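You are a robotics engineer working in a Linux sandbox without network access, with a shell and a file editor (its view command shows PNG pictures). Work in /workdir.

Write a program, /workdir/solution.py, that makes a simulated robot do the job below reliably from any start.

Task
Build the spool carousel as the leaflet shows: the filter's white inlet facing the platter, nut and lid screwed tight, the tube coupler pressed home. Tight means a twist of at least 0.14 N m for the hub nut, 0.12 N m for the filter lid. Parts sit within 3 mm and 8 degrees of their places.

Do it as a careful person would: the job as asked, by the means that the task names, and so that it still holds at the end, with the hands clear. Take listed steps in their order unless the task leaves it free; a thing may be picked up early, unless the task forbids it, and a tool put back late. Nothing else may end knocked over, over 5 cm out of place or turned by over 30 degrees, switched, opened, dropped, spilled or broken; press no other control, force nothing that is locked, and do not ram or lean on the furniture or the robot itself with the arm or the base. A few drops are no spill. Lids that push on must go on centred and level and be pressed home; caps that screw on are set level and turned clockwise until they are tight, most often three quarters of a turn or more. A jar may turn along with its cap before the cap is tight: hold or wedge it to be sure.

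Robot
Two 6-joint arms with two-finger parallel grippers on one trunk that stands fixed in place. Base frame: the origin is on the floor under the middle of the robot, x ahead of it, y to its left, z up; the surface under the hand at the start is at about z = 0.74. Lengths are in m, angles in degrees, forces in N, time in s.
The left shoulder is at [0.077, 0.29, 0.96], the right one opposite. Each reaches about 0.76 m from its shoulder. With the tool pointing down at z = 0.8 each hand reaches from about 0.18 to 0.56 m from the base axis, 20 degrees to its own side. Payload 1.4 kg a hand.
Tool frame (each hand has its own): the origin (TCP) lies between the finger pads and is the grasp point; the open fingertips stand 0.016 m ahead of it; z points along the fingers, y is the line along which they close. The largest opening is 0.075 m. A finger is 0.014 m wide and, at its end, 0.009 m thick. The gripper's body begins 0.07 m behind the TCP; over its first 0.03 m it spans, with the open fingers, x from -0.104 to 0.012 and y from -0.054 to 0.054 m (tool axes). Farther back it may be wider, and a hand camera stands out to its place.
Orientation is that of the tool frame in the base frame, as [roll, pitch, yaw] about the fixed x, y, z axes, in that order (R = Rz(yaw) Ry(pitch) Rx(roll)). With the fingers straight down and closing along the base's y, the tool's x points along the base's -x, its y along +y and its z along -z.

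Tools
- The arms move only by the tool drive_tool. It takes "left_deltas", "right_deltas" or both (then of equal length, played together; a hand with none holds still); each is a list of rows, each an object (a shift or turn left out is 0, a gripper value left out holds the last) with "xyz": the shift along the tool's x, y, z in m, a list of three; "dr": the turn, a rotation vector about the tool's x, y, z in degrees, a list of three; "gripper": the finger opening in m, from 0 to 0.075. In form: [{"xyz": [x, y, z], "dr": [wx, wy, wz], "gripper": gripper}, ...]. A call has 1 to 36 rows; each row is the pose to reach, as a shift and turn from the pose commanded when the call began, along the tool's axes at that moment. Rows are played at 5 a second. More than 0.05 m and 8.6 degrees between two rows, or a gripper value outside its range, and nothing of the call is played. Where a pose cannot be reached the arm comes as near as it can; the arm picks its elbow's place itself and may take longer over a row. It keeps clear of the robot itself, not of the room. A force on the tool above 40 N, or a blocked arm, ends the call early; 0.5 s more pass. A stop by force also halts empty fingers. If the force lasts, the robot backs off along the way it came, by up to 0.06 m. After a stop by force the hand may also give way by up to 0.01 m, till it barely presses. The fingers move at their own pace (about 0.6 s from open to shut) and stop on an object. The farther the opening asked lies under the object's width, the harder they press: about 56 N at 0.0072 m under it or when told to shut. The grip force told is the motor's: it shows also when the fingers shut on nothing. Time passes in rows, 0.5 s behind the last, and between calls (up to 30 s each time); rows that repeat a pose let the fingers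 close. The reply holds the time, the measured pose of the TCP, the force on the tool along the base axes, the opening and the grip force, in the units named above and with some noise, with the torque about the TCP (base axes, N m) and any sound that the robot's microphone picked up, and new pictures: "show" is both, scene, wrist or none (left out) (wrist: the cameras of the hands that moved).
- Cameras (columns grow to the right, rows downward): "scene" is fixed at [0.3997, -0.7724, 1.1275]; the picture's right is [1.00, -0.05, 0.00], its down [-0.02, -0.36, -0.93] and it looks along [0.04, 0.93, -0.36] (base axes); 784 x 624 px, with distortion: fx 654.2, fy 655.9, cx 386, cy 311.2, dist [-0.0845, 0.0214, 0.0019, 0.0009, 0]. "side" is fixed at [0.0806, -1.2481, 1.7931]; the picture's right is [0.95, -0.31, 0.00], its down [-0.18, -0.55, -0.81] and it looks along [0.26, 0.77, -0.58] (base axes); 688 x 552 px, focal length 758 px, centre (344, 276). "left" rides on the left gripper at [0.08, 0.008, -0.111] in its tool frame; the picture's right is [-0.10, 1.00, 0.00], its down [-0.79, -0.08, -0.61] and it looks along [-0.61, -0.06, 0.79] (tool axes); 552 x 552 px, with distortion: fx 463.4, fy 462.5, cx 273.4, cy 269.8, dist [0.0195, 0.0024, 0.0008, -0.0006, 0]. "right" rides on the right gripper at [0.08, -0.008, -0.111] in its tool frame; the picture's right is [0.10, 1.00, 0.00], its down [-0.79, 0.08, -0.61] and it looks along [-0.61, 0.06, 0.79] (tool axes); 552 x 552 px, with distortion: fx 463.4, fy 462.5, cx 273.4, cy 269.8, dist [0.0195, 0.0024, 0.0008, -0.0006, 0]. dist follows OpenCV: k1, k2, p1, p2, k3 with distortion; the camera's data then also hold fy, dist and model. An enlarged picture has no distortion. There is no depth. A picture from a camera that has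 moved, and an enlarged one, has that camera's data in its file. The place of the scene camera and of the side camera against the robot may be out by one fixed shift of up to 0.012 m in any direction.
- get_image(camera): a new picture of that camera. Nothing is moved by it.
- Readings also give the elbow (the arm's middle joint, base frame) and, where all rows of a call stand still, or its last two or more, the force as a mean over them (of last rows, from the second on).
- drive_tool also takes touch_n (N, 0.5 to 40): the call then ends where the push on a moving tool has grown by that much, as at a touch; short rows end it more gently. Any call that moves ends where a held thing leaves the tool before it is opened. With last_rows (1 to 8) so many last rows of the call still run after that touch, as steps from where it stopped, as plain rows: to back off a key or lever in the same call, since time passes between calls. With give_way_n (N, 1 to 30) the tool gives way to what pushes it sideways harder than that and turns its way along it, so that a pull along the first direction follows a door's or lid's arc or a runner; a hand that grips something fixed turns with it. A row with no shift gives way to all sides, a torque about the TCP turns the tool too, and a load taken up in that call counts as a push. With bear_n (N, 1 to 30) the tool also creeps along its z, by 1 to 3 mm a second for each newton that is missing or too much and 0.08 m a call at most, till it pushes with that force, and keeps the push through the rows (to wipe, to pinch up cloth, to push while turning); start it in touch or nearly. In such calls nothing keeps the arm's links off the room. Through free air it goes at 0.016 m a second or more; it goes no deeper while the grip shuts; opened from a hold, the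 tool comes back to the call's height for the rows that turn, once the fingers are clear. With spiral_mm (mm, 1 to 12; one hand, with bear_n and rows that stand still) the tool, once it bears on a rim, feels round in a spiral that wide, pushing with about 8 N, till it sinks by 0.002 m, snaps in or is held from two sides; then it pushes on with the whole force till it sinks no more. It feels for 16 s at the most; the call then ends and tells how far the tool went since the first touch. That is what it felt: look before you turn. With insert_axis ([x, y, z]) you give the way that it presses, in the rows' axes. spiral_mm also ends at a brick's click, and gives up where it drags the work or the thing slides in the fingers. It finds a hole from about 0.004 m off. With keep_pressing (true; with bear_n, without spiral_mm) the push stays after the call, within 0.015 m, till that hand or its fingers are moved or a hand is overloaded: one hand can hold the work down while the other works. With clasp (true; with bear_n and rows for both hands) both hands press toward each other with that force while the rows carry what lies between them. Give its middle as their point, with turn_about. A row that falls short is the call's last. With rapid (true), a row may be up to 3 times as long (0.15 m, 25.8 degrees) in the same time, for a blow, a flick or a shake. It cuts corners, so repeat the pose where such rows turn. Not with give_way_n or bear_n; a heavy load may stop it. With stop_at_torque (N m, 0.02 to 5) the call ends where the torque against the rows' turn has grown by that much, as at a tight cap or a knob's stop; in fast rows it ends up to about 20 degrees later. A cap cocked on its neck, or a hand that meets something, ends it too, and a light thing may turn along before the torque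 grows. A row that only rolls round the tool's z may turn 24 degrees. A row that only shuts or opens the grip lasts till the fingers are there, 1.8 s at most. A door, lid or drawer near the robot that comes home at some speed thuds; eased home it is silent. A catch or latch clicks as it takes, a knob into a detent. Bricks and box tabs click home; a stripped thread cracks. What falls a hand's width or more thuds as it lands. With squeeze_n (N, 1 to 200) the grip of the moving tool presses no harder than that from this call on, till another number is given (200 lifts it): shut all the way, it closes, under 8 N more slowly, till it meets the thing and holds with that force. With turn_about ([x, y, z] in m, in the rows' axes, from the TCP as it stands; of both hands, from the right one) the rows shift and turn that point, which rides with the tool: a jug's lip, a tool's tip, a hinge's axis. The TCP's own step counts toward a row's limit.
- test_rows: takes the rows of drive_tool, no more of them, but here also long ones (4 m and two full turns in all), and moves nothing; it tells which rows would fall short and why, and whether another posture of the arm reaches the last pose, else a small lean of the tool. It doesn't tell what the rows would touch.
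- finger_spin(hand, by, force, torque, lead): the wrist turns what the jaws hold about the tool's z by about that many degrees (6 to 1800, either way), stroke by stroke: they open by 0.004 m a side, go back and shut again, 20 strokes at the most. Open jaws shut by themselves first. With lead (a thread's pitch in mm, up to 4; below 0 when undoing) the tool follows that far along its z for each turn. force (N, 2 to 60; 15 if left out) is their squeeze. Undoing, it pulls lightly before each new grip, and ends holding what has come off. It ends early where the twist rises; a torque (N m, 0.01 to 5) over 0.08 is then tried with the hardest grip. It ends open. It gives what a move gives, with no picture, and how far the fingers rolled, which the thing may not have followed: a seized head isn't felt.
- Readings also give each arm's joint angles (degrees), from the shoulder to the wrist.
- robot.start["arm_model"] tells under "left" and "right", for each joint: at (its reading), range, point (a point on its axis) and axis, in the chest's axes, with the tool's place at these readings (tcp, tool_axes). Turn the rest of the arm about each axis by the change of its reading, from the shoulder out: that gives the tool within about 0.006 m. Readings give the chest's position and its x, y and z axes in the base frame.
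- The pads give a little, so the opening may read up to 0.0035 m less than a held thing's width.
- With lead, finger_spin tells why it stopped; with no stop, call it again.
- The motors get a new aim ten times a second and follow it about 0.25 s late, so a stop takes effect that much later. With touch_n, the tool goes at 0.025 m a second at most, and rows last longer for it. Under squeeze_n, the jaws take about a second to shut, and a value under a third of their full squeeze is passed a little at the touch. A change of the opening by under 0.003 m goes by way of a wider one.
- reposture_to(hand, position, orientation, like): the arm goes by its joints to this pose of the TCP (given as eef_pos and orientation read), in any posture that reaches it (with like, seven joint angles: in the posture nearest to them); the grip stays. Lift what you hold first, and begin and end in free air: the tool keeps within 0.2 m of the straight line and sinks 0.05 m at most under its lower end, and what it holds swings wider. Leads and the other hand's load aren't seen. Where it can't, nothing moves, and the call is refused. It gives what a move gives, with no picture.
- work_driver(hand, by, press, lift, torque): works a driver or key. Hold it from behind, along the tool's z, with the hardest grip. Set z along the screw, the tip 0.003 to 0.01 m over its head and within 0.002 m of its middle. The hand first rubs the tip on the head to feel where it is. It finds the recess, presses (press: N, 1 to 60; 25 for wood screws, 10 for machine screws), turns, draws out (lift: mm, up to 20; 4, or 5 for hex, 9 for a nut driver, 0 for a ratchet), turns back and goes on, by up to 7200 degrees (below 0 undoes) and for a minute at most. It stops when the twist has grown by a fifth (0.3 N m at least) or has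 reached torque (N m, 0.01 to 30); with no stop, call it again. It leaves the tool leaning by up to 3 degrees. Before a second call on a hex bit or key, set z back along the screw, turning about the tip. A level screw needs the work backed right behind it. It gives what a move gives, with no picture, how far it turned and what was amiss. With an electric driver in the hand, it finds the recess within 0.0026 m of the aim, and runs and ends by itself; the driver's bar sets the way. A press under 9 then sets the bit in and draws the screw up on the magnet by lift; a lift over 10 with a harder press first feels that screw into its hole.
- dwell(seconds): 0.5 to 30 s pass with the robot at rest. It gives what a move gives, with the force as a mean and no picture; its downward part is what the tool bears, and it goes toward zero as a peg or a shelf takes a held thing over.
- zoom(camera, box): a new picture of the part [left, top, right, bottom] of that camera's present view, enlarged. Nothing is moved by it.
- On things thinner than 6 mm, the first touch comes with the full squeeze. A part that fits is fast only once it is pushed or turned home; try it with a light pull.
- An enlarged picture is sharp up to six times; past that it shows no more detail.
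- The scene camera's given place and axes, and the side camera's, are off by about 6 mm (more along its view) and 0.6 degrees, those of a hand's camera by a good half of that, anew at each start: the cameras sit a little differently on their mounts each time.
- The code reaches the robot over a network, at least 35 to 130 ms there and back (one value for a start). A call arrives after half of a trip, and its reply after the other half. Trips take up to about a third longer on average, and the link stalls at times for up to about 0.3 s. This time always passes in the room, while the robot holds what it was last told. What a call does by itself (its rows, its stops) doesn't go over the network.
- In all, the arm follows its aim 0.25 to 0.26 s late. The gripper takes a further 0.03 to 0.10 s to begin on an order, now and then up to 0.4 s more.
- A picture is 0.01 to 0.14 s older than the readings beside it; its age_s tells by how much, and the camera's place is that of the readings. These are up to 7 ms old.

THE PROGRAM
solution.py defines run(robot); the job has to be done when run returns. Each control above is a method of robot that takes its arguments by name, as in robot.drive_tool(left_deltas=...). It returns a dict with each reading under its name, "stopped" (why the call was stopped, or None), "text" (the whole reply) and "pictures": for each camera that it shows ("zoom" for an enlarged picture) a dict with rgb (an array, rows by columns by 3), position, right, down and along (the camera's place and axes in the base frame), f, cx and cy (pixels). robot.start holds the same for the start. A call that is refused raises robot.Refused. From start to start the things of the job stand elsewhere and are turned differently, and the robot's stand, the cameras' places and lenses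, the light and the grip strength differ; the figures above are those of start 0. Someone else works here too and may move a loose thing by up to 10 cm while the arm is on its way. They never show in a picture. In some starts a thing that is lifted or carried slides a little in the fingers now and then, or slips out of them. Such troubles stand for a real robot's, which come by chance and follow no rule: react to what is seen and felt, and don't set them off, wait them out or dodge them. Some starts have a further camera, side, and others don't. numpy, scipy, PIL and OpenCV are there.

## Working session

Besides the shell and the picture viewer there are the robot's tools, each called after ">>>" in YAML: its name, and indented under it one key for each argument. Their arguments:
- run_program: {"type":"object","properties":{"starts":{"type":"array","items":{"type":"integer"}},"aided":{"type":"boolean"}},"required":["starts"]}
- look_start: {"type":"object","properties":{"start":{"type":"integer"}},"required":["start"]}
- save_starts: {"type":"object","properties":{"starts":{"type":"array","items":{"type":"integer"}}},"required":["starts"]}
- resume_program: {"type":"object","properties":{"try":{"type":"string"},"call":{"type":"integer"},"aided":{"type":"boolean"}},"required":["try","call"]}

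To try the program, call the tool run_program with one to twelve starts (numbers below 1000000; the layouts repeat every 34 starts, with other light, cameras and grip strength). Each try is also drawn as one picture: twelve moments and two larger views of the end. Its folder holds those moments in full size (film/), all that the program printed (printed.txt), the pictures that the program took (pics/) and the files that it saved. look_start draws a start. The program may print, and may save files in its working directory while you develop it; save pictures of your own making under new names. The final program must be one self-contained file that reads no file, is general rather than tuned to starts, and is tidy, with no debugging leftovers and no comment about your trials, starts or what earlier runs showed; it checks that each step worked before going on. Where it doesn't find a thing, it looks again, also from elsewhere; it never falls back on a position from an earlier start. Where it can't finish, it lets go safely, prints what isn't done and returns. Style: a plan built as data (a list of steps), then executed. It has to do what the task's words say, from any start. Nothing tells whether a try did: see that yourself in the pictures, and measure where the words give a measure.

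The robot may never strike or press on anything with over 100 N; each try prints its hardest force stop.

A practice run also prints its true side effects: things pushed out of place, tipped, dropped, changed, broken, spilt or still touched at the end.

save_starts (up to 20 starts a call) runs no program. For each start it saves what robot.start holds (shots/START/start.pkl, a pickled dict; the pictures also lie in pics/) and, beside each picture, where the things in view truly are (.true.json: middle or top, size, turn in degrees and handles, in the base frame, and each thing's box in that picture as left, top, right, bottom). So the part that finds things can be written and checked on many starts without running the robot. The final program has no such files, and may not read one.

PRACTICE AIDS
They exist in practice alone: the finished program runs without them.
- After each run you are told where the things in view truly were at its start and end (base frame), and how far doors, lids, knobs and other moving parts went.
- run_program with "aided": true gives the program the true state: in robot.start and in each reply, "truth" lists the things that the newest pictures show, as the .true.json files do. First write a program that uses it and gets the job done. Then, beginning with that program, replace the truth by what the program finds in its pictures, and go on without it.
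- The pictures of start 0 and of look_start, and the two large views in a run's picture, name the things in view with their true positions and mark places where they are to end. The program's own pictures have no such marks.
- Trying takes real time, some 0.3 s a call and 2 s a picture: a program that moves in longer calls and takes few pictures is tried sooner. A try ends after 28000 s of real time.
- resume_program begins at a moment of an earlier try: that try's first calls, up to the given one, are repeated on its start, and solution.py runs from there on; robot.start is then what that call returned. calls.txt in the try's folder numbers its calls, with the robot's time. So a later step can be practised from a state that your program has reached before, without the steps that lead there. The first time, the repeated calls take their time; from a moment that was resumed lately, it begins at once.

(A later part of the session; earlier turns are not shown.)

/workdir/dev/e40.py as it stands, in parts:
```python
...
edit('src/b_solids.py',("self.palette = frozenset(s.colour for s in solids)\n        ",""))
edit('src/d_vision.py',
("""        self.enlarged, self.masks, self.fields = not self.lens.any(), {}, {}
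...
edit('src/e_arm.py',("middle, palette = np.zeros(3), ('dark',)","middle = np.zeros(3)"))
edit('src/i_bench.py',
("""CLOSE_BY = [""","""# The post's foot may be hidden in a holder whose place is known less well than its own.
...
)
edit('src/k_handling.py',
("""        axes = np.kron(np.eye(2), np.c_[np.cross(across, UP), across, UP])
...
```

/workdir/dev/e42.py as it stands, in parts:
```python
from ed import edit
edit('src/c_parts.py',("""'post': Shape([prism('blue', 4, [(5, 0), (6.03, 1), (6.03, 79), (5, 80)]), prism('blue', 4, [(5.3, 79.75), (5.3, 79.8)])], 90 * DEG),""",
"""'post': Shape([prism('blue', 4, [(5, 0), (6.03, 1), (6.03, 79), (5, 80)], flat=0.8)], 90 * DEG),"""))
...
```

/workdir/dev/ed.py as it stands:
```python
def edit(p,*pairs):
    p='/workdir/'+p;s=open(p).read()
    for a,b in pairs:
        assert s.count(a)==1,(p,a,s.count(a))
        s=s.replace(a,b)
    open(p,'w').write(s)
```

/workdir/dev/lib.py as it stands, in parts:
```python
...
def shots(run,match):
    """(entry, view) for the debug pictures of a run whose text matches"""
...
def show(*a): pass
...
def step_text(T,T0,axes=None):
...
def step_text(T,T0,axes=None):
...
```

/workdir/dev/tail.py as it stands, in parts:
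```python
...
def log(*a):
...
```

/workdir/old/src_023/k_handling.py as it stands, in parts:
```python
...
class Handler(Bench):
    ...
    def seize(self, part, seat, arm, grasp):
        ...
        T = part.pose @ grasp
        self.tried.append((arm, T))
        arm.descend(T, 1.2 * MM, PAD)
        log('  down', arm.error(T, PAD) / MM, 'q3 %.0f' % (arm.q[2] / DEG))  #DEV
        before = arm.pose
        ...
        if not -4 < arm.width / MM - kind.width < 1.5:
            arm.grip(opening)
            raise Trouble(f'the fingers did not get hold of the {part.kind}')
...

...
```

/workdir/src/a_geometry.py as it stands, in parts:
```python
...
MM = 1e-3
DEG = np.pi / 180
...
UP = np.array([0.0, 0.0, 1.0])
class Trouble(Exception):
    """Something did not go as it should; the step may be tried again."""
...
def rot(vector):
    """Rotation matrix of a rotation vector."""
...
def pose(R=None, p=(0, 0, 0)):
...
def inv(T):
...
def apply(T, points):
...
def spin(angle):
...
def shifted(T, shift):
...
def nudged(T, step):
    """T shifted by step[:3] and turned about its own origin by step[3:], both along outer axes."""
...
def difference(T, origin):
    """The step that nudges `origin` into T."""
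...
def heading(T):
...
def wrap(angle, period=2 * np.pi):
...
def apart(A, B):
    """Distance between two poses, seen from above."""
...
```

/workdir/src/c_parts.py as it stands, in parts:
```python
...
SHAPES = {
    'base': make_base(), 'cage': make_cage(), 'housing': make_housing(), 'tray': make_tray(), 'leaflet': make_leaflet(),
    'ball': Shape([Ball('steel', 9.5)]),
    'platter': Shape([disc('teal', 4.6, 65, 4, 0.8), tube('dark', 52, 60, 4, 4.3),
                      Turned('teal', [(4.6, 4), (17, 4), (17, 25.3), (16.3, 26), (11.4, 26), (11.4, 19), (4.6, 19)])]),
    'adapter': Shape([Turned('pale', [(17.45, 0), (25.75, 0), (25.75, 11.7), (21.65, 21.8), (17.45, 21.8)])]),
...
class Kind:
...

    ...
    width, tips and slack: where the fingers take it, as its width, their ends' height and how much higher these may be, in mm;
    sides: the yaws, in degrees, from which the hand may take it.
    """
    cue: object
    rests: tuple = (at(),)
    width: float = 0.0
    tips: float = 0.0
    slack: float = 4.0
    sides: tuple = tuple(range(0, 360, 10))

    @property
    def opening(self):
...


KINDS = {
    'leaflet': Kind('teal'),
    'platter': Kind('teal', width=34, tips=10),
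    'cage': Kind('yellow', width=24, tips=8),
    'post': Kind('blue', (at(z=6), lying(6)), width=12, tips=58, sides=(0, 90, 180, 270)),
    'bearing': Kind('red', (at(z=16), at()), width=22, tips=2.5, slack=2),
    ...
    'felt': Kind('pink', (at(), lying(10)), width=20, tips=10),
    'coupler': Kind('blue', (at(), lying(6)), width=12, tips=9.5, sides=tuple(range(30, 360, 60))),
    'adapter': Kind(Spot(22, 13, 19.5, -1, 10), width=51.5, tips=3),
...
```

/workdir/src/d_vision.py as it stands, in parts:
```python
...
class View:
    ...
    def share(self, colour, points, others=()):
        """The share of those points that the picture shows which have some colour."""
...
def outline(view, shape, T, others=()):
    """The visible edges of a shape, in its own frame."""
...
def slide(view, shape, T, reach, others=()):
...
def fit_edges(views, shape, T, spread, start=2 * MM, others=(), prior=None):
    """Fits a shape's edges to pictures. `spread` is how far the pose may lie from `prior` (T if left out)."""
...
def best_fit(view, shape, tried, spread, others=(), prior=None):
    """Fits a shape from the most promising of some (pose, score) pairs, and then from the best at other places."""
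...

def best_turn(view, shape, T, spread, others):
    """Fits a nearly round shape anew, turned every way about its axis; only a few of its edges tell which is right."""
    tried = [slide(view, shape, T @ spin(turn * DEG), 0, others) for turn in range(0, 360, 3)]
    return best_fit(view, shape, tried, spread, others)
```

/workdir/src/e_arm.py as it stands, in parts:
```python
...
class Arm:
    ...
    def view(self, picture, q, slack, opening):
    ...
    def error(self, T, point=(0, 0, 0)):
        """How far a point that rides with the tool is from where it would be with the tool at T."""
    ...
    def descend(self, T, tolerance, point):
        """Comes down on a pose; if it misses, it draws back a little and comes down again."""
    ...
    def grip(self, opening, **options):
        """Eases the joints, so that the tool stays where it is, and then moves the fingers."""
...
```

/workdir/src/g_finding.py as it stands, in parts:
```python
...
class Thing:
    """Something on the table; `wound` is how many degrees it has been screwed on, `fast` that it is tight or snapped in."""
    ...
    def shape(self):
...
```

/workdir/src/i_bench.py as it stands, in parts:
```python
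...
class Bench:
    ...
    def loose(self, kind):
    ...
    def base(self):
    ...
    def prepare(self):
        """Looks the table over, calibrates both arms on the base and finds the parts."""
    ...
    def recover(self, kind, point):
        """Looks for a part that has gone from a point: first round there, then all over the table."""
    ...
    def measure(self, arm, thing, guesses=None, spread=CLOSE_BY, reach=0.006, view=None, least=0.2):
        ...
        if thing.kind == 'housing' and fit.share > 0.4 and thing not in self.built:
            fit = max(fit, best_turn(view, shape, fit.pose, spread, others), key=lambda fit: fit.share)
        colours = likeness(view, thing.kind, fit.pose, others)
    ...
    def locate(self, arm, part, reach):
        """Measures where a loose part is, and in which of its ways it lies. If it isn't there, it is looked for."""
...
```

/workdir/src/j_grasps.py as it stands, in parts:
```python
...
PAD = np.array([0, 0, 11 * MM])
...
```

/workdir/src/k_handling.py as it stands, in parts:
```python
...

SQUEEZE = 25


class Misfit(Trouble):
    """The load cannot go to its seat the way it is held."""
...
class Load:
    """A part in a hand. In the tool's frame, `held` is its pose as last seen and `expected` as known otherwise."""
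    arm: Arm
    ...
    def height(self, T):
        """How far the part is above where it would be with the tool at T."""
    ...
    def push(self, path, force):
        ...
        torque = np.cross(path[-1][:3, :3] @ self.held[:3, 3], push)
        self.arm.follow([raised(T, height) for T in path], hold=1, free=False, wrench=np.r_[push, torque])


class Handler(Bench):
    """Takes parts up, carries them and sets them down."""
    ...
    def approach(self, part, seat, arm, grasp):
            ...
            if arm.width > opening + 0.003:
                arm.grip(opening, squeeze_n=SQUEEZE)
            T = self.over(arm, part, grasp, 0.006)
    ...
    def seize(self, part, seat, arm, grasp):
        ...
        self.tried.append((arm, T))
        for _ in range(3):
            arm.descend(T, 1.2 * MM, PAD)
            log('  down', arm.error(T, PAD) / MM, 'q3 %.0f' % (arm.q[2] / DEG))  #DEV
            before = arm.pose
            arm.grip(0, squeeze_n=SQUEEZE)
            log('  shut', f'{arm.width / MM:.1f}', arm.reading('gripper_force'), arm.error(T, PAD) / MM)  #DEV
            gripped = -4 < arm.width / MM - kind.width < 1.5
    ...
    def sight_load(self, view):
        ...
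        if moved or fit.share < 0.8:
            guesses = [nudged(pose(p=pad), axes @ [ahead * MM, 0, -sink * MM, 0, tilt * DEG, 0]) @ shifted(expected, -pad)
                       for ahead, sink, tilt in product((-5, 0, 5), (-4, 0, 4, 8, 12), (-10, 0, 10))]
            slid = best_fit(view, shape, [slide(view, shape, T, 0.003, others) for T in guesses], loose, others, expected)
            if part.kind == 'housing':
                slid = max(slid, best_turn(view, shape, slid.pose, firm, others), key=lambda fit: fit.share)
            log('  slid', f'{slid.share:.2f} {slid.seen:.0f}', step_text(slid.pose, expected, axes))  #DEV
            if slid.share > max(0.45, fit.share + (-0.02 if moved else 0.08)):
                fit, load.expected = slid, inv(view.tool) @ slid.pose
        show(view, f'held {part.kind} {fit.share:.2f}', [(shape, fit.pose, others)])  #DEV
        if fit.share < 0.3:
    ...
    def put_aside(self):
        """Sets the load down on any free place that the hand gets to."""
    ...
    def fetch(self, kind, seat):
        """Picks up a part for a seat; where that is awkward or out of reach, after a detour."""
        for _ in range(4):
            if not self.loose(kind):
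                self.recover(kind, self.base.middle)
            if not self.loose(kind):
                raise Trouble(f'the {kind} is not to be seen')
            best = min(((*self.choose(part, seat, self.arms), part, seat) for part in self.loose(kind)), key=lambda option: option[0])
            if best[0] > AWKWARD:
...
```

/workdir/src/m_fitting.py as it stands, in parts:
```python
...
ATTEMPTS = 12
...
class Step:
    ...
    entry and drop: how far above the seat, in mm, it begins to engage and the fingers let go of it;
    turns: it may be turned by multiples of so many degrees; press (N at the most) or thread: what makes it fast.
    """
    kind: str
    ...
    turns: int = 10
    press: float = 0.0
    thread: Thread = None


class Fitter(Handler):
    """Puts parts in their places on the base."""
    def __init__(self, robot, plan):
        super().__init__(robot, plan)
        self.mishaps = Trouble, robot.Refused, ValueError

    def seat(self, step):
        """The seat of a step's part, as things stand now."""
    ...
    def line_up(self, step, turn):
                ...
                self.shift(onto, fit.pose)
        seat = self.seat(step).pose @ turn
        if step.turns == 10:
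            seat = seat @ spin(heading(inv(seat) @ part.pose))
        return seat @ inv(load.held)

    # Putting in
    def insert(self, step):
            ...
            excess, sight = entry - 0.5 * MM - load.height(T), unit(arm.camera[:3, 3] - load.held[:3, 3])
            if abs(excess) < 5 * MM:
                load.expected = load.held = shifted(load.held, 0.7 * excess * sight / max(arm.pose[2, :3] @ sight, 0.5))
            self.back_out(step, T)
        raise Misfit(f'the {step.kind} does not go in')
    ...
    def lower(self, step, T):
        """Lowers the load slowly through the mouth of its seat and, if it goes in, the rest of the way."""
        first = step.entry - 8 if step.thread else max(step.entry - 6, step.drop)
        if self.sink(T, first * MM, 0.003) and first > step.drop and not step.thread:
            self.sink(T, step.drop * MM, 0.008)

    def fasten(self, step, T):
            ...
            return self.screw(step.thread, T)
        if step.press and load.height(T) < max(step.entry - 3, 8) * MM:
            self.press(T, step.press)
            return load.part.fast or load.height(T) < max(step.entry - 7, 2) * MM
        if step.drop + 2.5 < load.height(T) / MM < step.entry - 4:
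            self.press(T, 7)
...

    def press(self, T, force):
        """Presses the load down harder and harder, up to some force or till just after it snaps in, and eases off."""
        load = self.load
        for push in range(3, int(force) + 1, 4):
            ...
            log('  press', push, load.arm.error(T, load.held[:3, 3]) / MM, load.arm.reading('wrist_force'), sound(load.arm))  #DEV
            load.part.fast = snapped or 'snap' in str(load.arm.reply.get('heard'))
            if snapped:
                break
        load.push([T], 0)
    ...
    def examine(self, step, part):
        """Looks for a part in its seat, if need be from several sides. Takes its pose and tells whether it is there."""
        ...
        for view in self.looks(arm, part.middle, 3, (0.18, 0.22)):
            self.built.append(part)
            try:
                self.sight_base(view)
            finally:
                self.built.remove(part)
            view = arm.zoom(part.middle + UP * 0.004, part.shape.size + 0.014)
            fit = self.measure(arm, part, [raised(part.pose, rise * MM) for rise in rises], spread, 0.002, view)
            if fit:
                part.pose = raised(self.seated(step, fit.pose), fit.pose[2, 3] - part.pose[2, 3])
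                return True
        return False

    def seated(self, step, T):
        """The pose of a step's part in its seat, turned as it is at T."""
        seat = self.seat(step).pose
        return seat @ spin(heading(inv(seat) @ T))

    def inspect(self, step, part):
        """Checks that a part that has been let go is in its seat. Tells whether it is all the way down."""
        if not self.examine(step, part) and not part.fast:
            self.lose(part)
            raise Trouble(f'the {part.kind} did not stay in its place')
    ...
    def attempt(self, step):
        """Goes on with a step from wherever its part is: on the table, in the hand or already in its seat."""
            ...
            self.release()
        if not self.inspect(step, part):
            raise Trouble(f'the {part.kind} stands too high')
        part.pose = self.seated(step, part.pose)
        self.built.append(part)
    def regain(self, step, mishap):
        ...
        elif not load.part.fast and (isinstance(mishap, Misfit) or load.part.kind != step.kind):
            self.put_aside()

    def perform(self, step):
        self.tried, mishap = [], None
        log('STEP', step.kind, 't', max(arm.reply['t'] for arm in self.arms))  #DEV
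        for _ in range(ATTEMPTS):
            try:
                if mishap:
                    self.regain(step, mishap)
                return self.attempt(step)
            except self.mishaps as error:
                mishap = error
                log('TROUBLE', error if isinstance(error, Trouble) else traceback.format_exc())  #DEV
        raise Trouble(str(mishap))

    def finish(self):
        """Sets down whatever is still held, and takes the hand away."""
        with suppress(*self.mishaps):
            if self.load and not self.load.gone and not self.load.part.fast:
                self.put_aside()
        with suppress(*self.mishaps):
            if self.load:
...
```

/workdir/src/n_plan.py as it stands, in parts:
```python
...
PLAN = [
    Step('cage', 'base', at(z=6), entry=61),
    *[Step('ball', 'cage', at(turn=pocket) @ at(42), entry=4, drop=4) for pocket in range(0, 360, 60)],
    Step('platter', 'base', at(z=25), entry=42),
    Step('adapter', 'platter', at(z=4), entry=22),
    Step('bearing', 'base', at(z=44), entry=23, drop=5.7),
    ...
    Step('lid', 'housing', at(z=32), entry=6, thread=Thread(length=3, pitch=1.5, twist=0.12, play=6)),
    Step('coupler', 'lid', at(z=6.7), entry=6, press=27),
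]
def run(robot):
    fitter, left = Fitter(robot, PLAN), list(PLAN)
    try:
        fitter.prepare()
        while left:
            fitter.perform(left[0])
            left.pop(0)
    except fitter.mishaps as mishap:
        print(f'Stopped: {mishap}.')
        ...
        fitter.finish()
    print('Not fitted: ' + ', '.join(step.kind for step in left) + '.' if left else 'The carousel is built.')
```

```bash
cd /workdir; cat > dev/e43.py <<'EOF'
from ed import edit
edit('src/d_vision.py',('''    return best_fit(view, shape, tried, spread, others)
''','''    return best_fit(view, shape, tried, spread, others)


def fit_rod(view, shape, T, ahead, spread, others, pull):
    """Fits an upright rod that may be lower, higher or further `ahead` than at T. Its sides match almost anywhere,
    so the fit must also have its colour end at its foot, and loses `pull` for each mm that it strays."""
    def merit(fit):
        points, tangents, _ = outline(view, shape, fit.pose, others)
        foot, step = points[(abs(tangents[:, 2]) < 0.1) & (points[:, 2] < 2 * MM)], difference(fit.pose, T)
        within, beyond = (view.share(shape.solids[0].colour, apply(fit.pose, foot + UP * d * MM)) for d in (1.5, -1.5))
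        return fit.share + (within - beyond) / 4 - pull * np.linalg.norm(step[:3]) / MM - 0.02 * np.linalg.norm(step[3:5]) / DEG

    guesses = [slide(view, shape, shifted(T, (ahead * far - UP * sink) * MM), 0.002, others)[0]
               for far, sink in product(range(-6, 7, 3), range(-6, 13, 2))]
    return max((fit_edges([view], shape, guess, spread, 1.3 * MM, others, T) for guess in guesses), key=merit)
'''))
edit('src/c_parts.py',
('''    sides: the yaws, in degrees, from which the hand may take it.
''','''    sides: the yaws, in degrees, from which the hand may take it; squeeze: how hard it is held, in N.
'''),
('''    sides: tuple = tuple(range(0, 360, 10))
''','''    sides: tuple = tuple(range(0, 360, 10))
    squeeze: float = 25
'''),
("sides=tuple(range(30, 360, 60))),","sides=tuple(range(30, 360, 60)), squeeze=40),"))
edit('src/l_screwing.py',("squeeze_n=SQUEEZE","squeeze_n=KINDS[load.part.kind].squeeze"))
edit('src/k_handling.py',
("SQUEEZE = 25\n\n\n",""),
('''"""A part in a hand. In the tool's frame, `held` is its pose as last seen and `expected` as known otherwise."""''',
'''"""A part in a hand. In the tool's frame, `held` is its pose as last seen and `expected` as known otherwise;
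    `felt` tells that its height there has been found by touch."""'''),
('''    width: float

    @property
    def spheres''','''    width: float
    felt: bool = False

    @property
    def spheres'''),
('''wrench=np.r_[push, torque])
''','''wrench=np.r_[push, torque])
        self.part.fast |= 'snap' in str(self.arm.reply.get('heard'))
'''),
("arm.grip(opening, squeeze_n=SQUEEZE)","arm.grip(opening)"),
('''        for _ in range(3):
            arm.descend(T, 1.2 * MM, PAD)
''','''        for tolerance in (3, 4, 5):
            arm.descend(T, 1.2 * MM, PAD)
'''),
('''            before = arm.pose
            arm.grip(0, squeeze_n=SQUEEZE)
''','''            if np.linalg.norm(arm.error(T, PAD)[:2]) > tolerance * MM:
                continue
            before = arm.pose
            arm.grip(0, squeeze_n=kind.squeeze)
'''),
('''            guesses = [nudged(pose(p=pad), axes @ [ahead * MM, 0, -sink * MM, 0, tilt * DEG, 0]) @ shifted(expected, -pad)
                       for ahead, sink, tilt in product((-5, 0, 5), (-4, 0, 4, 8, 12), (-10, 0, 10))]
            slid = best_fit(view, shape, [slide(view, shape, T, 0.003, others) for T in guesses], loose, others, expected)
''','''            if part.kind == 'post':
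                slid = fit_rod(view, shape, expected, axes[:3, 0], loose, others, 0.04 if load.felt else 0.008)
            else:
                guesses = [nudged(pose(p=pad), axes @ [ahead * MM, 0, -sink * MM, 0, tilt * DEG, 0]) @ shifted(expected, -pad)
                           for ahead, sink, tilt in product((-5, 0, 5), (-4, 0, 4, 8, 12), (-10, 0, 10))]
                slid = best_fit(view, shape, [slide(view, shape, T, 0.003, others) for T in guesses], loose, others, expected)
'''))
edit('src/m_fitting.py',
('''    turns: it may be turned by multiples of so many degrees; press (N at the most) or thread: what makes it fast.
''','''    turns: it may be turned by multiples of so many degrees; press: how hard, at the most, it is pressed home, in N;
    snaps or thread: what makes it fast.
'''),
('''    press: float = 0.0
''','''    press: float = 0.0
    snaps: bool = False
'''),
('''        self.mishaps = Trouble, robot.Refused, ValueError

''','''        self.plan, self.mishaps = plan, (Trouble, robot.Refused, ValueError)

    @property
    def left(self):
        """The steps that are still to be done."""
        return self.plan[len(self.built[1:]):]

'''),
('''            if abs(excess) < 5 * MM:
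                load.expected = load.held = shifted(load.held, 0.7 * excess * sight / max(arm.pose[2, :3] @ sight, 0.5))
''','''            if abs(excess) < max(5 * MM, load.part.shape.height / 7):
                load.expected = load.held = shifted(load.held, 0.7 * excess * sight / max(arm.pose[2, :3] @ sight, 0.5))
                load.felt = True
'''),
('''        first = step.entry - 8 if step.thread else max(step.entry - 6, step.drop)
        if self.sink(T, first * MM, 0.003) and first > step.drop and not step.thread:
''','''        first = step.entry - 8 if step.thread else step.entry / 2 if step.snaps else max(step.entry - 6, step.drop)
        if self.sink(T, first * MM, 0.003) and first > step.drop and not (step.thread or step.snaps):
'''),
('''        if step.press and load.height(T) < max(step.entry - 3, 8) * MM:
            self.press(T, step.press)
            return load.part.fast or load.height(T) < max(step.entry - 7, 2) * MM
''','''        if step.press:
            return self.press_home(step, T)
'''),
('''    def press(self, T, force):
        """Presses the load down harder and harder, up to some force or till just after it snaps in, and eases off."""
''','''    def press_home(self, step, T):
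        """Presses the load into its seat. While it sticks in the mouth of a deep one, it is rocked to and fro."""
        load = self.load
        for tilt in (0,) if step.snaps else (0, 3, -3, 6, -6):
            if load.height(T) < max(step.entry - 1.5, 8) * MM:
                self.press(T @ load.held @ pose(rot(load.held[1, :3] * tilt * DEG)) @ inv(load.held), step.press)
                if load.part.fast or load.height(T) < step.entry / 3 * MM:
                    return True
        return False

    def press(self, T, force):
        """Presses the load down harder and harder, up to some force, till it is down or has snapped in. Then eases off."""
'''),
('''            load.part.fast = snapped or 'snap' in str(load.arm.reply.get('heard'))
            if snapped:
''','''            if snapped or push > 7 and not load.part.fast and load.height(T) < -3 * MM:
'''),
("spread, 0.002, view)\n            if fit:\n                part.pose = raised","spread, 0.002, view, 0.4)\n            if fit:\n                part.pose = raised"),
('''    def inspect(self, step, part):
''','''    def in_seat(self, step, part):
        """Tells whether a part is thought to be in its seat, the right way round, if not all the way down."""
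        seat = self.seat(step).pose
        turn = wrap(heading(inv(seat) @ part.pose), step.turns * DEG)
        return part.wound > 0 or part.upright and apart(part.pose, seat) < 4 * MM and abs(turn) < 20 * DEG

    def inspect(self, step, part):
'''),
('''        seat = self.seat(step)
        part = next((t for t in self.loose(step.kind) if t.wound > 0 or t.upright and apart(t.pose, seat.pose) < 4 * MM), None)
        if self.load is None and part is None:
            self.fetch(step.kind, seat)
''','''        if not self.loose(step.kind):
            self.seek(step)
        part = next((t for t in self.loose(step.kind) if self.in_seat(step, t)), None)
        if self.load is None and part is None:
            self.fetch(step.kind, self.seat(step))
'''),
('''        if not self.inspect(step, part):
            raise Trouble(f'the {part.kind} stands too high')
''','''        if not self.inspect(step, part) or not self.in_seat(step, part):
            raise Trouble(f'the {part.kind} does not sit right')
        if step.snaps and not part.fast and len(self.tried) < 3:
            raise Trouble(f'the {part.kind} has not snapped in')
'''),
('''        self.built.append(part)

    def regain(self, step, mishap):
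''','''        self.built.append(part)
        self.tried = []

    def seek(self, step):
        """Looks for a part that is missing: on the table, and then in its seat."""
        self.recover(step.kind, self.base.middle)
        if not self.loose(step.kind):
            part = Thing(step.kind, self.seat(step).pose)
            if not self.examine(step, part):
                raise Trouble(f'the {step.kind} is not to be seen')
            self.things.append(part)

    def recheck(self):
        """Looks whether the part that was fitted last still sits right; if not, its step is left to be done again."""
        if self.built[1:] and not self.built[-1].fast:
            part = self.built.pop()
            if self.inspect(self.left[0], part):
                self.built.append(part)

    def regain(self, step, mishap):
'''),
('''            self.put_aside()

    def perform(self, step):
        self.tried, mishap = [], None
        log('STEP', step.kind, 't', max(arm.reply['t'] for arm in self.arms))  #DEV
        for _ in range(ATTEMPTS):
            try:
                if mishap:
                    self.regain(step, mishap)
                return self.attempt(step)
            except self.mishaps as error:
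                mishap = error
                log('TROUBLE', error if isinstance(error, Trouble) else traceback.format_exc())  #DEV
        raise Trouble(str(mishap))
''','''            self.put_aside()
            self.recheck()

    def build(self):
        """Carries out the plan, step by step. After a mishap a step is attempted again, up to ATTEMPTS times."""
        mishap, failures = None, Counter()
        while self.left:
            step = self.left[0]
            try:
                if mishap:
                    self.regain(step, mishap)
                log('STEP', self.left[0].kind, 't', max(arm.reply['t'] for arm in self.arms))  #DEV
                self.attempt(self.left[0])
                mishap = None
            except self.mishaps as error:
                log('TROUBLE', error if isinstance(error, Trouble) else traceback.format_exc())  #DEV
                mishap = error
                failures[step] += 1
                if failures[step] == ATTEMPTS:
                    raise
'''))
edit('src/k_handling.py',('''        for _ in range(4):
            if not self.loose(kind):
                self.recover(kind, self.base.middle)
            if not self.loose(kind):
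                raise Trouble(f'the {kind} is not to be seen')
''','''        for _ in range(4):
'''))
edit('src/n_plan.py',("entry=6, press=27),","entry=6, press=27, snaps=True),"),
('''    fitter, left = Fitter(robot, PLAN), list(PLAN)
    try:
        fitter.prepare()
        while left:
            fitter.perform(left[0])
            left.pop(0)
''','''    fitter = Fitter(robot, PLAN)
    try:
        fitter.prepare()
        fitter.build()
'''),
("for step in left) + '.' if left else","for step in fitter.left) + '.' if fitter.left else"))
EOF
PYTHONPATH=dev python3 dev/e43.py; grep -n "SQUEEZE\|squeeze" src/*; grep -h "  down " runs/028_*/log.txt runs/027_*/log.txt | python3 -c "
import sys,re,numpy as np
E=np.array([[float(x) for x in re.findall(r'-?\d+\.\d*',l.split('down')[1])[:3]] for l in sys.stdin]);h=np.hypot(E[:,0],E[:,1]);print(len(E),np.percentile(h,[50,90,97,99,100]),np.percentile(E[:,2],[1,10,50,90,99]))"; grep -h "measure" runs/028_*/log.txt | awk '{k=$3; p=$4*$5; if(p>0.2&&p<0.5) print k,$4,$5}' | sort | uniq -c | sort -k2 | awk '{printf "%s %s/%s; ",$2,$3,$4}'
```

```text
src/c_parts.py:89:    sides: the yaws, in degrees, from which the hand may take it; squeeze: how hard it is held, in N.
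src/c_parts.py:97:    squeeze: float = 25
src/c_parts.py:117:    'coupler': Kind('blue', (at(), lying(6)), width=12, tips=9.5, sides=tuple(range(30, 360, 60)), squeeze=40),
src/k_handling.py:121:            arm.grip(0, squeeze_n=kind.squeeze)
src/l_screwing.py:74:            arm.grip(0, squeeze_n=KINDS[load.part.kind].squeeze)
301 [0.62585941 1.06620823 1.82792232 3.03646176 6.94184414] [-1.77 -0.8   0.25  1.61  4.06]
ball 0.32/1.00; ball 0.40/1.00; ball 0.43/0.66; ball 0.45/0.94; ball 0.45/1.00; ball 0.46/1.00; ball 0.47/1.00; ball 0.48/1.00; ball 0.50/0.81; ball 0.53/0.86; ball 0.62/0.51; ball 0.63/0.54; ball 0.67/0.53; bearing 0.36/0.90; bearing 0.44/0.83; bearing 0.46/0.84; bearing 0.48/0.82; bearing 0.50/0.98; coupler 0.42/0.68; coupler 0.43/0.76; coupler 0.45/0.86; coupler 0.54/0.90; housing 0.22/0.96; housing 0.23/0.89; housing 0.24/0.85; housing 0.25/0.85; housing 0.25/0.88; housing 0.25/0.89; housing 0.25/0.95; housing 0.26/0.78; housing 0.26/0.83; housing 0.26/0.84; housing 0.26/0.88; housing 0.26/0.91; housing 0.26/0.93; housing 0.27/0.89; housing 0.28/0.74; housing 0.28/0.79; housing 0.28/0.82; housing 0.29/0.82; housing 0.30/0.81; housing 0.31/0.85; housing 0.38/0.90; housing 0.45/0.94; housing 0.47/0.91; housing 0.49/0.99; housing 0.50/0.99; housing 0.60/0.64; housing 0.61/0.70; nut 0.40/0.96; nut 0.44/0.96; post 0.31/0.80; post 0.33/0.68; post 0.44/0.98; post 0.48/0.94; post 0.48/0.99; post 0.49/0.99; post 0.52/0.42; post 0.59/0.70; 
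```

```bash
cd /workdir; for f in runs/028_*/log.txt runs/027_*/log.txt; do grep -B1 "STEP\|END" $f | grep measure; done | awk '{k=$3; p=$4*$5; a[k]=a[k]" "sprintf("%.2f",p)} END{for(k in a) print k":"a[k]}' | python3 -c "
import sys
for l in sys.stdin:
    k,v=l.split(':');v=sorted(map(float,v.split()));print(k,len(v),v[:7])"
```

```text
platter 15 [0.58, 0.69, 0.69, 0.73, 0.74, 0.8, 0.81]
nut 15 [0.77, 0.83, 0.84, 0.89, 0.89, 0.9, 0.9]
washer 15 [0.79, 0.81, 0.82, 0.83, 0.83, 0.84, 0.85]
ball 95 [0.47, 0.53, 0.54, 0.56, 0.57, 0.57, 0.58]
coupler 13 [0.63, 0.66, 0.67, 0.68, 0.71, 0.73, 0.73]
lid 13 [0.75, 0.77, 0.8, 0.84, 0.85, 0.87, 0.93]
felt 14 [0.3, 0.72, 0.74, 0.77, 0.77, 0.77, 0.78]
bearing 15 [0.77, 0.83, 0.83, 0.83, 0.86, 0.89, 0.9]
adapter 15 [0.81, 0.86, 0.9, 0.9, 0.9, 0.92, 0.93]
cage 16 [0.7, 0.73, 0.76, 0.78, 0.78, 0.78, 0.81]
post 15 [0.18, 0.56, 0.65, 0.76, 0.76, 0.81, 0.83]
housing 14 [0.72, 0.74, 0.76, 0.76, 0.78, 0.79, 0.82]
```

```bash
cd /workdir/dev; export OMP_NUM_THREADS=1; python3 an34.py post 028_start15 028_start16 028_start17 028_start18 028_start19 028_start20 028_start21 028_start22 027_start13 027_start7 027_start9 027_start10 027_start11 027_start12 2>&1 | cut -c1-200 | sed 's/z err//' ; python3 an32.py post 028_start17 028_start18 028_start19 028_start20 028_start21 027_start13 2>&1 | cut -c1-150 | head -40
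```

```text
28 15 was 0.90 (-0.7 0.2 -0.7 | 0.0 1.4 -0.3) |  [] | held 0.93 72 (-0.7 0.2 -0.7 | -0.0 1.4 -0.3)
28 16 was 0.74 (-0.4 0.2 -0.6 | -0.2 0.1 0.5) |  ['-0.52'] | held 0.74 71 (-0.5 -0.1 0.0 | -0.3 0.2 -1.1) slid 0.85 66 (-0.2 0.1 -2.8 | -0.0 0.4 -0.7)
28 17 was 0.87 (8.0 0.8 -7.0 | 0.7 -2.8 0.8) |  ['13.01'] | held 0.58 58 (0.5 -0.1 0.3 | 0.3 -0.4 1.5) slid 0.89 71 (8.2 0.8 -7.2 | 0.6 -2.6 1.0)
28 18 was 0.88 (-0.1 -0.5 -1.4 | -0.3 -0.8 -0.5) |  ['-0.05'] | held 0.52 72 (-2.3 -0.1 -1.1 | -0.1 1.7 1.3) slid 0.86 73 (-0.7 -0.5 -2.4 | -0.2 0.4 -0.4)
28 19 was 0.93 (2.3 0.4 -8.0 | 0.2 -2.9 -1.2) |  ['11.75'] | held 0.76 72 (-0.6 0.5 0.2 | 0.2 0.9 0.1) slid 0.88 64 (-1.0 0.4 -4.8 | 0.2 1.5 -1.2)
28 20 was 0.88 (1.7 0.1 -0.3 | -0.0 3.0 -1.1) |  ['4.34'] | held 0.55 62 (1.5 0.2 0.2 | -0.2 -0.8 -1.1) slid 0.96 62 (4.6 -0.0 -2.6 | -0.2 -0.8 -0.7)
28 21 was 0.81 (4.1 1.4 3.7 | 0.8 -8.5 0.5) |  ['10.65'] | held 0.60 64 (1.0 1.4 0.8 | 0.7 -0.7 1.0) slid 0.91 63 (3.5 1.5 2.6 | 0.4 0.4 -0.7)
28 22 was 0.94 (2.1 0.4 -4.6 | 0.1 -2.0 0.3) |  ['0.94'] | held 0.83 60 (-1.5 0.3 -1.2 | 0.1 1.4 0.1)
27 13 was 0.70 (-0.2 0.3 -0.8 | -0.3 3.1 0.2) |  [] | held 0.48 55 (0.8 0.6 0.5 | 0.3 0.2 1.0) slid 0.86 65 (6.2 -0.1 -1.8 | -0.3 -0.7 0.1)
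27 7 was 0.94 (0.4 -1.2 -0.9 | -0.2 0.3 -0.5) |  ['0.55'] | held 0.91 75 (0.3 -1.2 -0.7 | -0.2 0.2 -0.5)
27 9 was 0.94 (1.3 0.0 0.8 | 0.4 0.1 -0.2) |  ['0.48'] | held 0.92 58 (1.3 0.0 0.8 | 0.4 0.1 0.0)
27 10 was 0.84 (1.9 0.4 0.3 | -0.1 0.2 -0.0) |  ['0.88'] | held 0.97 54 (1.8 0.4 0.5 | -0.0 0.1 -0.1)
27 11 was 0.94 (0.5 1.3 0.5 | 0.1 1.5 0.3) |  ['3.26'] | held 0.81 68 (1.0 1.3 0.1 | 0.1 0.1 -0.0)
27 12 was 0.79 (-1.3 1.0 -0.1 | -0.3 0.0 -0.3) |  ['1.11'] | held 0.81 83 (-1.2 1.0 -0.3 | -0.2 0.3 -0.9)
start17 460 post 0.87 0.99  | 0.74 (-0.8 -0.1 0.4 | | 0.71 (-1.1 -0.2 0.0 | | 0.70 (0.4 0.0 -0.2 | 
start17 463 post 0.61 0.92  | 0.68 (0.1 -0.0 0.0 |  | 0.68 (0.2 0.0 -0.0 |  | 0.69 (0.2 0.0 -0.0 | 
start17 495 post 0.52 0.42  | none | none | none
start17 497 post 0.05 0.00  | none | none | none
start17 499 post 0.05 0.00  | none | none | none
start17 501 post 0.19 0.02  | none | none | none
start17 508 post 0.76 0.99  | 0.77 (-0.1 0.0 0.1 |  | 0.77 (-0.1 0.0 0.0 |  | 0.79 (-0.3 0.0 0.1 | 
start17 511 post 0.80 0.99  | 0.76 (0.9 -0.1 -0.4 | | 0.76 (0.9 -0.0 -0.4 | | 0.76 (1.1 -0.1 -0.5 |
start17 561 post 0.63 0.91  | 0.68 (-1.3 -2.4 -0.3  | 0.68 (-1.3 -2.4 -0.3  | 0.68 (-1.3 -2.5 -0.3 
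start17 564 post 0.78 0.93  | 0.68 (-0.4 -0.3 -0.6  | 0.68 (-0.2 -0.2 -0.8  | 0.69 (-0.2 -0.2 -0.8 
start17 583 post 0.87 0.75  | 0.76 (0.3 -0.0 0.1 |  | 0.76 (0.2 -0.0 0.1 |  | 0.75 (-0.1 -0.0 -0.0 
start18 473 post 0.69 0.84  | 0.55 (-9.7 -0.3 -0.0  | 0.56 (-0.0 0.0 -0.1 | | 0.55 (-4.0 0.1 -0.1 |
start18 476 post 0.72 0.89  | 0.57 (-7.1 1.2 -0.2 | | 0.58 (-0.0 0.0 -0.1 | | 0.53 (0.1 -0.3 1.0 | 
start18 494 post 0.94 0.98  | 0.82 (-0.0 -0.0 0.0 | | 0.82 (-0.0 -0.1 -0.0  | 0.82 (-0.0 -0.2 -0.1 
start19 450 post 0.75 0.99  | 0.65 (-0.3 0.0 0.2 |  | 0.65 (0.3 -0.1 0.1 |  | 0.66 (3.0 -0.5 -0.0 |
start19 453 post 0.62 0.92  | 0.69 (0.4 -0.0 -0.1 | | 0.69 (0.4 -0.0 -0.1 | | 0.69 (0.3 -0.0 -0.1 |
start19 473 post 0.31 0.58  | none | none | none
start20 519 post 0.67 0.93  | 0.55 (-2.7 0.2 -0.4 | | 0.57 (-0.8 0.3 0.1 |  | 0.56 (5.8 0.0 0.3 | 0
start20 522 post 0.86 0.90  | 0.81 (0.2 0.0 -0.2 |  | 0.79 (-0.2 0.0 0.1 |  | 0.78 (-0.3 0.0 0.1 | 
start20 540 post 0.89 0.93  | 0.81 (-0.3 -0.0 0.1 | | 0.80 (-0.4 0.0 0.3 |  | 0.82 (-0.4 0.0 0.3 | 
start21 486 post 0.97 0.98  | 0.87 (0.5 0.0 -0.2 |  | 0.87 (0.5 0.0 -0.2 |  | 0.87 (0.2 -0.0 -0.1 |
start21 489 post 0.94 0.99  | 0.86 (1.5 -0.0 -0.3 | | 0.86 (1.3 -0.0 -0.2 | | 0.86 (1.3 -0.0 -0.2 |
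start21 511 post 0.96 0.95  | 0.88 (0.0 -0.0 -0.0 | | 0.88 (0.0 -0.0 -0.0 | | 0.88 (0.0 -0.0 -0.1 |
start13 483 post 0.70 0.83  | 0.69 (2.5 -0.3 -0.1 | | 0.65 (2.4 -0.3 -0.1 | | 0.67 (2.4 -0.3 -0.1 |
start13 486 post 0.73 0.81  | 0.69 (4.2 -0.5 -0.4 | | 0.70 (4.2 -0.5 -0.4 | | 0.70 (4.2 -0.5 -0.4 |
start13 599 post 0.86 0.98  | 0.65 (0.2 0.0 -0.5 |  | 0.67 (0.1 0.0 -0.5 |  | 0.65 (0.0 0.0 -0.3 | 
start13 602 post 0.86 0.98  | 0.68 (0.2 -0.0 0.2 |  | 0.68 (0.1 0.0 0.2 | 0 | 0.68 (0.2 -0.0 0.2 | 
start13 619 post 0.94 0.81  | 0.77 (-0.2 0.1 -0.0 | | 0.78 (-0.0 0.1 -0.0 | | 0.70 (-0.4 0.1 -0.2 |
```

```bash
cd /workdir/dev; export OMP_NUM_THREADS=1; python3 an34.py housing 028_start15 028_start16 028_start17 028_start18 028_start20 028_start21 028_start22 2>&1 | cut -c1-200 | sed 's/z err//'; head -5 an14.py an17.py an22.py an23.py | cut -c1-200
```

```text
28 15 was 0.80 (0.2 -0.4 0.5 | 0.1 -0.0 0.3) |  ['-1.35'] | held 0.77 169 (0.0 -0.5 0.6 | -0.0 0.1 0.1) slid 0.79 169 (0.0 -0.5 0.6 | 0.0 0.1 0.1)
28 16 was 0.87 (1.1 -0.4 -0.4 | 0.2 -0.3 0.2) |  [] | held 0.86 185 (1.1 -0.4 -0.4 | 0.2 -0.3 0.2)
28 17 was 0.63 (0.1 -0.8 0.2 | 0.4 0.1 0.4) |  [] | held 0.64 168 (0.1 -0.9 0.2 | 0.3 0.2 -1.0) slid 0.70 164 (0.0 -0.9 0.3 | 0.3 0.1 17.6)
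28 18 was 0.76 (1.2 0.4 0.7 | -0.0 0.3 -0.0) |  ['-0.6'] | held 0.77 157 (1.2 0.4 0.7 | 0.0 0.3 0.0) slid 0.77 157 (1.2 0.4 0.8 | 0.0 0.3 0.0)
28 20 was 0.80 (0.0 -0.5 0.1 | 0.4 -0.1 0.1) |  [] | held 0.79 182 (0.0 -0.5 0.1 | 0.4 -0.1 0.1) slid 0.81 181 (-0.0 -0.5 0.1 | 0.4 -0.1 0.1)
28 21 was 0.70 (0.6 0.7 -0.9 | -0.2 0.3 0.6) |  [] | held 0.69 163 (0.6 0.7 -0.9 | -0.2 0.3 0.6) slid 0.81 170 (0.7 0.7 -1.0 | -0.2 0.3 24.2)
28 22 was 0.67 (1.0 -0.0 -0.8 | 0.3 0.2 -0.3) |  ['-1.19'] | held 0.66 182 (1.0 0.0 -0.8 | 0.3 0.2 -0.3) slid 0.70 181 (1.2 0.1 -1.5 | 0.2 0.4 -0.2)
==> an14.py <==
from lib import *
class R: Refused=KeyError
def bench_of(s):
    st=pickle.load(open(f'/workdir/shots/{s}/start.pkl','rb'));r=R();r.start=st
    b=Fitter(r,PLAN);th=json.load(open(f'/workdir/shots/{s}/pics/000_scene.true.json'))['things']

==> an17.py <==
from an14 import *
import an14,lib
lib.log=lambda *a:None;lib.sound=lambda a:""
for s in map(int,sys.argv[1:]) if sys.argv[1:] else range(34):
    b,L=bench_of(s);out=[];b.area=ConvexHull([t.middle[:2] for t in b.things if t.kind!='leaflet'])

==> an22.py <==
from an14 import *
for s in range(0,34,3):
    b,L=bench_of(s)
    if not b.all('felt') or not b.all('housing'): continue
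    for step in PLAN[:14]:

==> an23.py <==
from an14 import *
for s,h in((24,150),(6,0),(33,150),(9,150)):
    b,L=bench_of(s);b.area=ConvexHull([t.middle[:2] for t in b.things if t.kind!='leaflet'])
    if L is None: b.things.append(Thing('leaflet',pose(p=[.7,0,TABLE])))
    for step in PLAN[:14]:
```

```bash
cd /workdir; cat > dev/e44.py <<'EOF'
from ed import edit
edit('src/d_vision.py',('''def best_turn(view, shape, T, spread, others):
    """Fits a nearly round shape anew, turned every way about its axis; only a few of its edges tell which is right."""
    tried = [slide(view, shape, T @ spin(turn * DEG), 0, others) for turn in range(0, 360, 3)]
    return best_fit(view, shape, tried, spread, others)
''','''def best_turn(view, shape, fit, spread, others):
    """Improves on the fit of a nearly round shape by turning it every way; only a few of its edges tell which is right."""
    tried = [slide(view, shape, fit.pose @ spin(turn * DEG), 0, others) for turn in range(0, 360, 3)]
    turned = best_fit(view, shape, tried, spread, others)
    return turned if turned.share > fit.share + 0.03 else fit
'''))
edit('src/i_bench.py',("fit = max(fit, best_turn(view, shape, fit.pose, spread, others), key=lambda fit: fit.share)","fit = best_turn(view, shape, fit, spread, others)"))
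edit('src/k_handling.py',('''            if part.kind == 'housing':
                slid = max(slid, best_turn(view, shape, slid.pose, firm, others), key=lambda fit: fit.share)
''',''),
('''        show(view, f'held {part''','''        if part.kind == 'housing' and (turned := best_turn(view, shape, fit, firm, others)) is not fit:
            log('  slid', f'{turned.share:.2f} {turned.seen:.0f}', step_text(turned.pose, expected, axes), 'TURNED')  #DEV
            fit, load.expected = turned, inv(view.tool) @ turned.pose
        show(view, f'held {part'''))
EOF
PYTHONPATH=dev python3 dev/e44.py; cd dev; export OMP_NUM_THREADS=1; K=2 python3 an34.py housing 028_start15 028_start16 028_start17 028_start18 028_start20 028_start21 028_start22 027_start7 027_start9 027_start10 027_start11 027_start12 027_start13 2>&1 | grep TURNED | cut -c1-220 | sed 's/z err//'
cat > an38.py <<'EOF'
"""replay locate (with the ways of lying) on recorded pictures"""
from lib import *
import lib
OUT=[];lib.log=lambda *a:OUT.append(' '.join(map(str,a)).replace('  measure '+sys.argv[1],''))
last=None
for run in sys.argv[2:]:
  k=0
  for e,v in shots(run,'^'+sys.argv[1]):
    if e['n']==last: continue
    k+=1
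    if k>2: break
    last=e['n'];h=Handler.__new__(Handler);part=Thing(e['kind'],e['T']);h.built=[];h.lose=lambda p:None;OUT.clear()
    h.things=[part]+[Thing(next(k for k,s in SHAPES.items() if s is a),b) for a,b in e['others']]
    class A: zoom=staticmethod(lambda *a:v)
    try: h.locate(A,part,.006)
    except Trouble as t: OUT.append(str(t))
    print(run[1:3],run[9:],e['text'].split()[1],'->',step_text(part.pose,e['T']),'|'.join(o[:10] for o in OUT))
EOF
R="028_start15 028_start16 028_start17 028_start18 028_start19 028_start20 028_start21 028_start22 027_start13"; python3 an38.py post $R; python3 an38.py housing $R
```

```text
28 17 was 0.63 (0.1 -0.8 0.2 | 0.4 0.1 0.4) |  [] | held 0.64 168 (0.1 -0.9 0.2 | 0.3 0.2 -1.0) slid 0.66 168 (0.1 -0.8 0.2 | 0.4 0.1 -1.2) slid 0.70 165 (0.0 -1.0 0.3 | 0.2 0.1 15.1) TURNED
28 17 was 0.69 (0.1 -0.7 0.3 | 0.4 0.0 1.8) |  [] | held 0.70 171 (-0.0 -0.8 0.4 | 0.3 0.1 1.1) slid 0.71 171 (0.0 -0.8 0.4 | 0.3 0.1 1.1) slid 0.76 165 (-0.1 -0.9 0.5 | 0.1 0.2 15.0) TURNED
28 18 was 0.74 (0.9 0.2 0.5 | 0.0 0.3 0.3) |  ['-0.6'] | held 0.74 158 (0.9 0.2 0.5 | 0.0 0.3 0.3) slid 0.76 158 (0.9 0.2 0.5 | 0.0 0.3 0.3) slid 0.77 157 (0.9 0.2 0.5 | 0.1 0.3 0.5) TURNED
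28 21 was 0.70 (0.6 0.7 -0.9 | -0.2 0.3 0.6) |  [] | held 0.69 163 (0.6 0.7 -0.9 | -0.2 0.3 0.6) slid 0.71 164 (0.7 0.8 -1.0 | -0.1 0.3 1.3) slid 0.82 170 (0.7 0.7 -1.0 | -0.2 0.3 24.2) TURNED
28 21 was 0.70 (0.4 0.9 -0.5 | -0.1 0.2 0.7) |  [] | held 0.71 165 (0.4 0.9 -0.4 | -0.0 0.2 -0.1) slid 0.71 165 (0.4 0.9 -0.5 | -0.1 0.2 -0.0) slid 0.84 171 (0.4 0.9 -0.5 | -0.3 0.2 23.5) TURNED
27 7 was 0.71 (0.6 -0.8 0.1 | 0.6 -0.1 0.2) |  ['-0.49'] | held 0.70 178 (0.6 -0.8 0.1 | 0.5 -0.1 0.0) slid 0.71 178 (0.6 -0.8 0.1 | 0.6 -0.1 0.1) slid 0.74 167 (0.5 -0.9 0.2 | 0.9 0.2 89.8) TURNED
28 15 0.81 -> (0.1 -0.0 -0.1 | 0.0 0.0 0.1)  0.69 0.99| 0.71 0.98| 0.48 0.99
28 15 0.91 -> (-0.0 0.0 -0.1 | 0.0 0.2 -0.1)  0.84 0.99| 0.85 0.99| 0.41 0.99
28 16 0.87 -> (-0.0 0.0 0.2 | 0.0 0.0 0.1)  0.75 0.95| 0.69 0.85
28 16 0.59 -> (-2.2 -1.6 -0.5 | -0.3 0.0 18.6)  0.66 0.80| 0.68 0.80
28 17 0.87 -> (-0.7 -0.1 0.4 | -0.1 0.1 0.4)  0.72 0.99| 0.75 0.97| 0.56 0.99
28 17 0.61 -> (0.2 0.0 -0.0 | -0.0 -0.2 0.0)  0.69 0.99| 0.70 0.95| 0.45 0.99
28 18 0.69 -> (-4.1 -0.2 0.1 | -0.0 0.1 1.9)  0.56 0.89| 0.56 0.84| 0.60 0.99
28 18 0.72 -> (6.4 -0.6 -0.3 | 0.0 -0.1 3.1)  0.58 0.82| 0.60 0.97| 0.44 0.99
28 19 0.75 -> (3.1 -0.5 -0.1 | -0.0 0.1 1.7)  0.66 0.99| 0.63 0.97| 0.61 0.99
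28 19 0.62 -> (0.3 -0.0 -0.1 | -0.0 -0.2 0.1)  0.70 0.99| 0.67 0.97| 0.59 0.99
28 20 0.67 -> (5.8 0.0 0.3 | 0.0 0.2 2.7)  0.56 0.83| 0.52 0.96| 0.56 0.99
28 20 0.86 -> (-0.2 0.0 0.1 | 0.0 -0.1 -0.2)  0.81 0.94| 0.79 0.93| 0.53 0.99
28 21 0.97 -> (0.4 0.0 -0.2 | -0.0 -0.1 -0.1)  0.87 0.99
28 21 0.94 -> (1.3 -0.0 -0.2 | -0.0 -0.2 -0.4)  0.86 0.99
28 22 0.67 -> (-0.2 0.1 -0.4 | -0.0 -0.1 1.2)  0.57 0.97| 0.59 0.94| 0.40 0.98
28 22 0.72 -> (-0.1 0.0 -0.0 | -0.0 -0.0 -0.0)  0.64 0.93| 0.64 0.93| 0.42 0.99
27 13 0.70 -> (2.4 -0.3 -0.1 | -0.1 -0.0 1.5)  0.65 0.98| 0.68 0.98| 0.44 0.97
27 13 0.73 -> (4.2 -0.5 -0.4 | -0.1 -0.1 2.4)  0.70 0.98| 0.74 0.99| 0.52 0.99
28 15 0.87 -> (0.1 0.0 -0.1 | -0.0 -0.1 -0.0)  0.87 0.99
28 15 0.90 -> (0.0 0.0 -0.0 | -0.0 -0.0 -0.0)  0.88 0.99
28 16 0.59 -> (0.2 -0.4 -0.1 | -0.6 -0.0 34.0)  0.82 0.96| 0.84 0.96| 0.25 0.95| 0.24 0.95| 0.21 0.95
28 16 0.90 -> (0.0 0.0 0.0 | 0.0 -0.1 0.0)  0.89 0.98
28 17 0.63 -> (0.0 0.2 -0.8 | -0.1 -0.1 20.8)  0.78 0.99| 0.78 0.99| 0.16 0.76| 0.19 0.75| 0.17 0.74
28 17 0.70 -> (0.0 0.1 -0.4 | -0.1 -0.2 21.3)  0.79 0.99| 0.78 0.99| 0.17 0.79| 0.20 0.77| 0.18 0.77
28 18 0.84 -> (0.0 0.1 -0.1 | 0.0 -0.0 -0.0)  0.85 0.99
28 18 0.84 -> (0.0 0.0 -0.1 | 0.0 0.0 -0.0)  0.84 0.99| 0.84 0.99| 0.26 0.88| 0.30 0.88| 0.26 0.91
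28 19 0.82 -> (0.0 -0.0 0.0 | -0.0 -0.0 0.0)  0.81 0.96| 0.81 0.96| 0.30 0.82| 0.21 0.78| 0.26 0.84
28 19 0.84 -> (0.0 -0.0 0.0 | -0.1 -0.0 0.0)  0.84 0.97| 0.83 0.96| 0.29 0.82| 0.23 0.78| 0.32 0.85
28 20 0.94 -> (0.1 -0.0 -0.3 | -0.0 0.0 -0.0)  0.95 0.96
28 20 0.94 -> (0.0 -0.0 -0.0 | -0.0 -0.0 -0.0)  0.95 0.97
28 21 0.81 -> (0.1 -0.0 -0.4 | -0.1 0.1 22.7)  0.93 0.98
28 21 0.79 -> (0.1 0.0 -0.2 | -0.1 0.1 22.7)  0.88 0.98
28 22 0.66 -> (0.1 -0.1 -0.7 | 0.0 0.1 -0.1)  0.87 0.78
28 22 0.79 -> (0.1 -0.0 -0.3 | -0.0 0.1 -0.0)  0.86 0.75
27 13 0.59 -> (-0.2 -0.0 -1.5 | 0.1 0.0 -0.3)  0.89 0.96
27 13 0.80 -> (-0.1 0.0 -0.7 | 0.2 -0.1 -0.1)  0.94 0.96
```

```bash
cd /workdir/dev; export OMP_NUM_THREADS=1; cat an17.py; timeout 550 python3 an17.py 2>&1 | cut -c1-220
```

```text
from an14 import *
import an14,lib
lib.log=lambda *a:None;lib.sound=lambda a:""
for s in map(int,sys.argv[1:]) if sys.argv[1:] else range(34):
    b,L=bench_of(s);out=[];b.area=ConvexHull([t.middle[:2] for t in b.things if t.kind!='leaflet'])
    if L is None: b.things.append(Thing('leaflet',pose(p=[.7,0,TABLE])))
    for step in PLAN[:15]:
        if not b.loose(step.kind): continue
        seat=b.seat(step)
        for k in range(4):
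            t0=time.time();best=min([(*b.choose(p,seat,b.arms),p,seat) for p in b.loose(step.kind)],key=lambda x:x[0]);c0=best[0]
            if c0>AWKWARD: best=min(b.ways(best[3],seat),key=lambda x:x[0])
            c,arm,g,p,place=best
            if c0>AWKWARD or k: out.append(f'{step.kind} {c0:.1f}'+(f'->{p.kind} {arm.name[0]} {place.pose[:2,3]} {c:.1f} {time.time()-t0:.0f}s' if place is not seat else ''))
            p.pose=place.pose
            if place is seat: break
        b.built.append(p)
    if out: print(s,' | '.join(out),flush=True)
1 ball inf->post l [0.34 0.3 ] 7.2 2s | ball 3.7
2 ball inf->post l [0.52 0.24] 7.8 2s | ball 4.1 | felt 7.4->felt r [ 0.34 -0.08] 5.7 1s | felt 2.9
4 ball inf->ball r [0.3 0. ] 5.4 2s | ball 2.8
8 ball inf->post l [0.38 0.36] 10.0 2s | ball 6.5 | nut 7.9->nut r [ 0.28 -0.06] 3.3 1s | nut 0.5
14 ball inf->post l [0.38 0.36] 7.5 2s | ball 3.9
15 ball inf->post l [0.38 0.3 ] 9.5 2s | ball 5.7
16 housing inf->housing r [ 0.28 -0.1 ] 2.4 7s | housing 0.4
21 bearing 8.2->bearing l [0.4  0.16] 6.3 2s | bearing 3.5 | washer 8.2
22 felt 8.0->felt l [0.3  0.06] 6.0 1s | felt 3.2
29 housing 8.6->housing r [ 0.28 -0.02] 3.5 5s | housing 0.6
```

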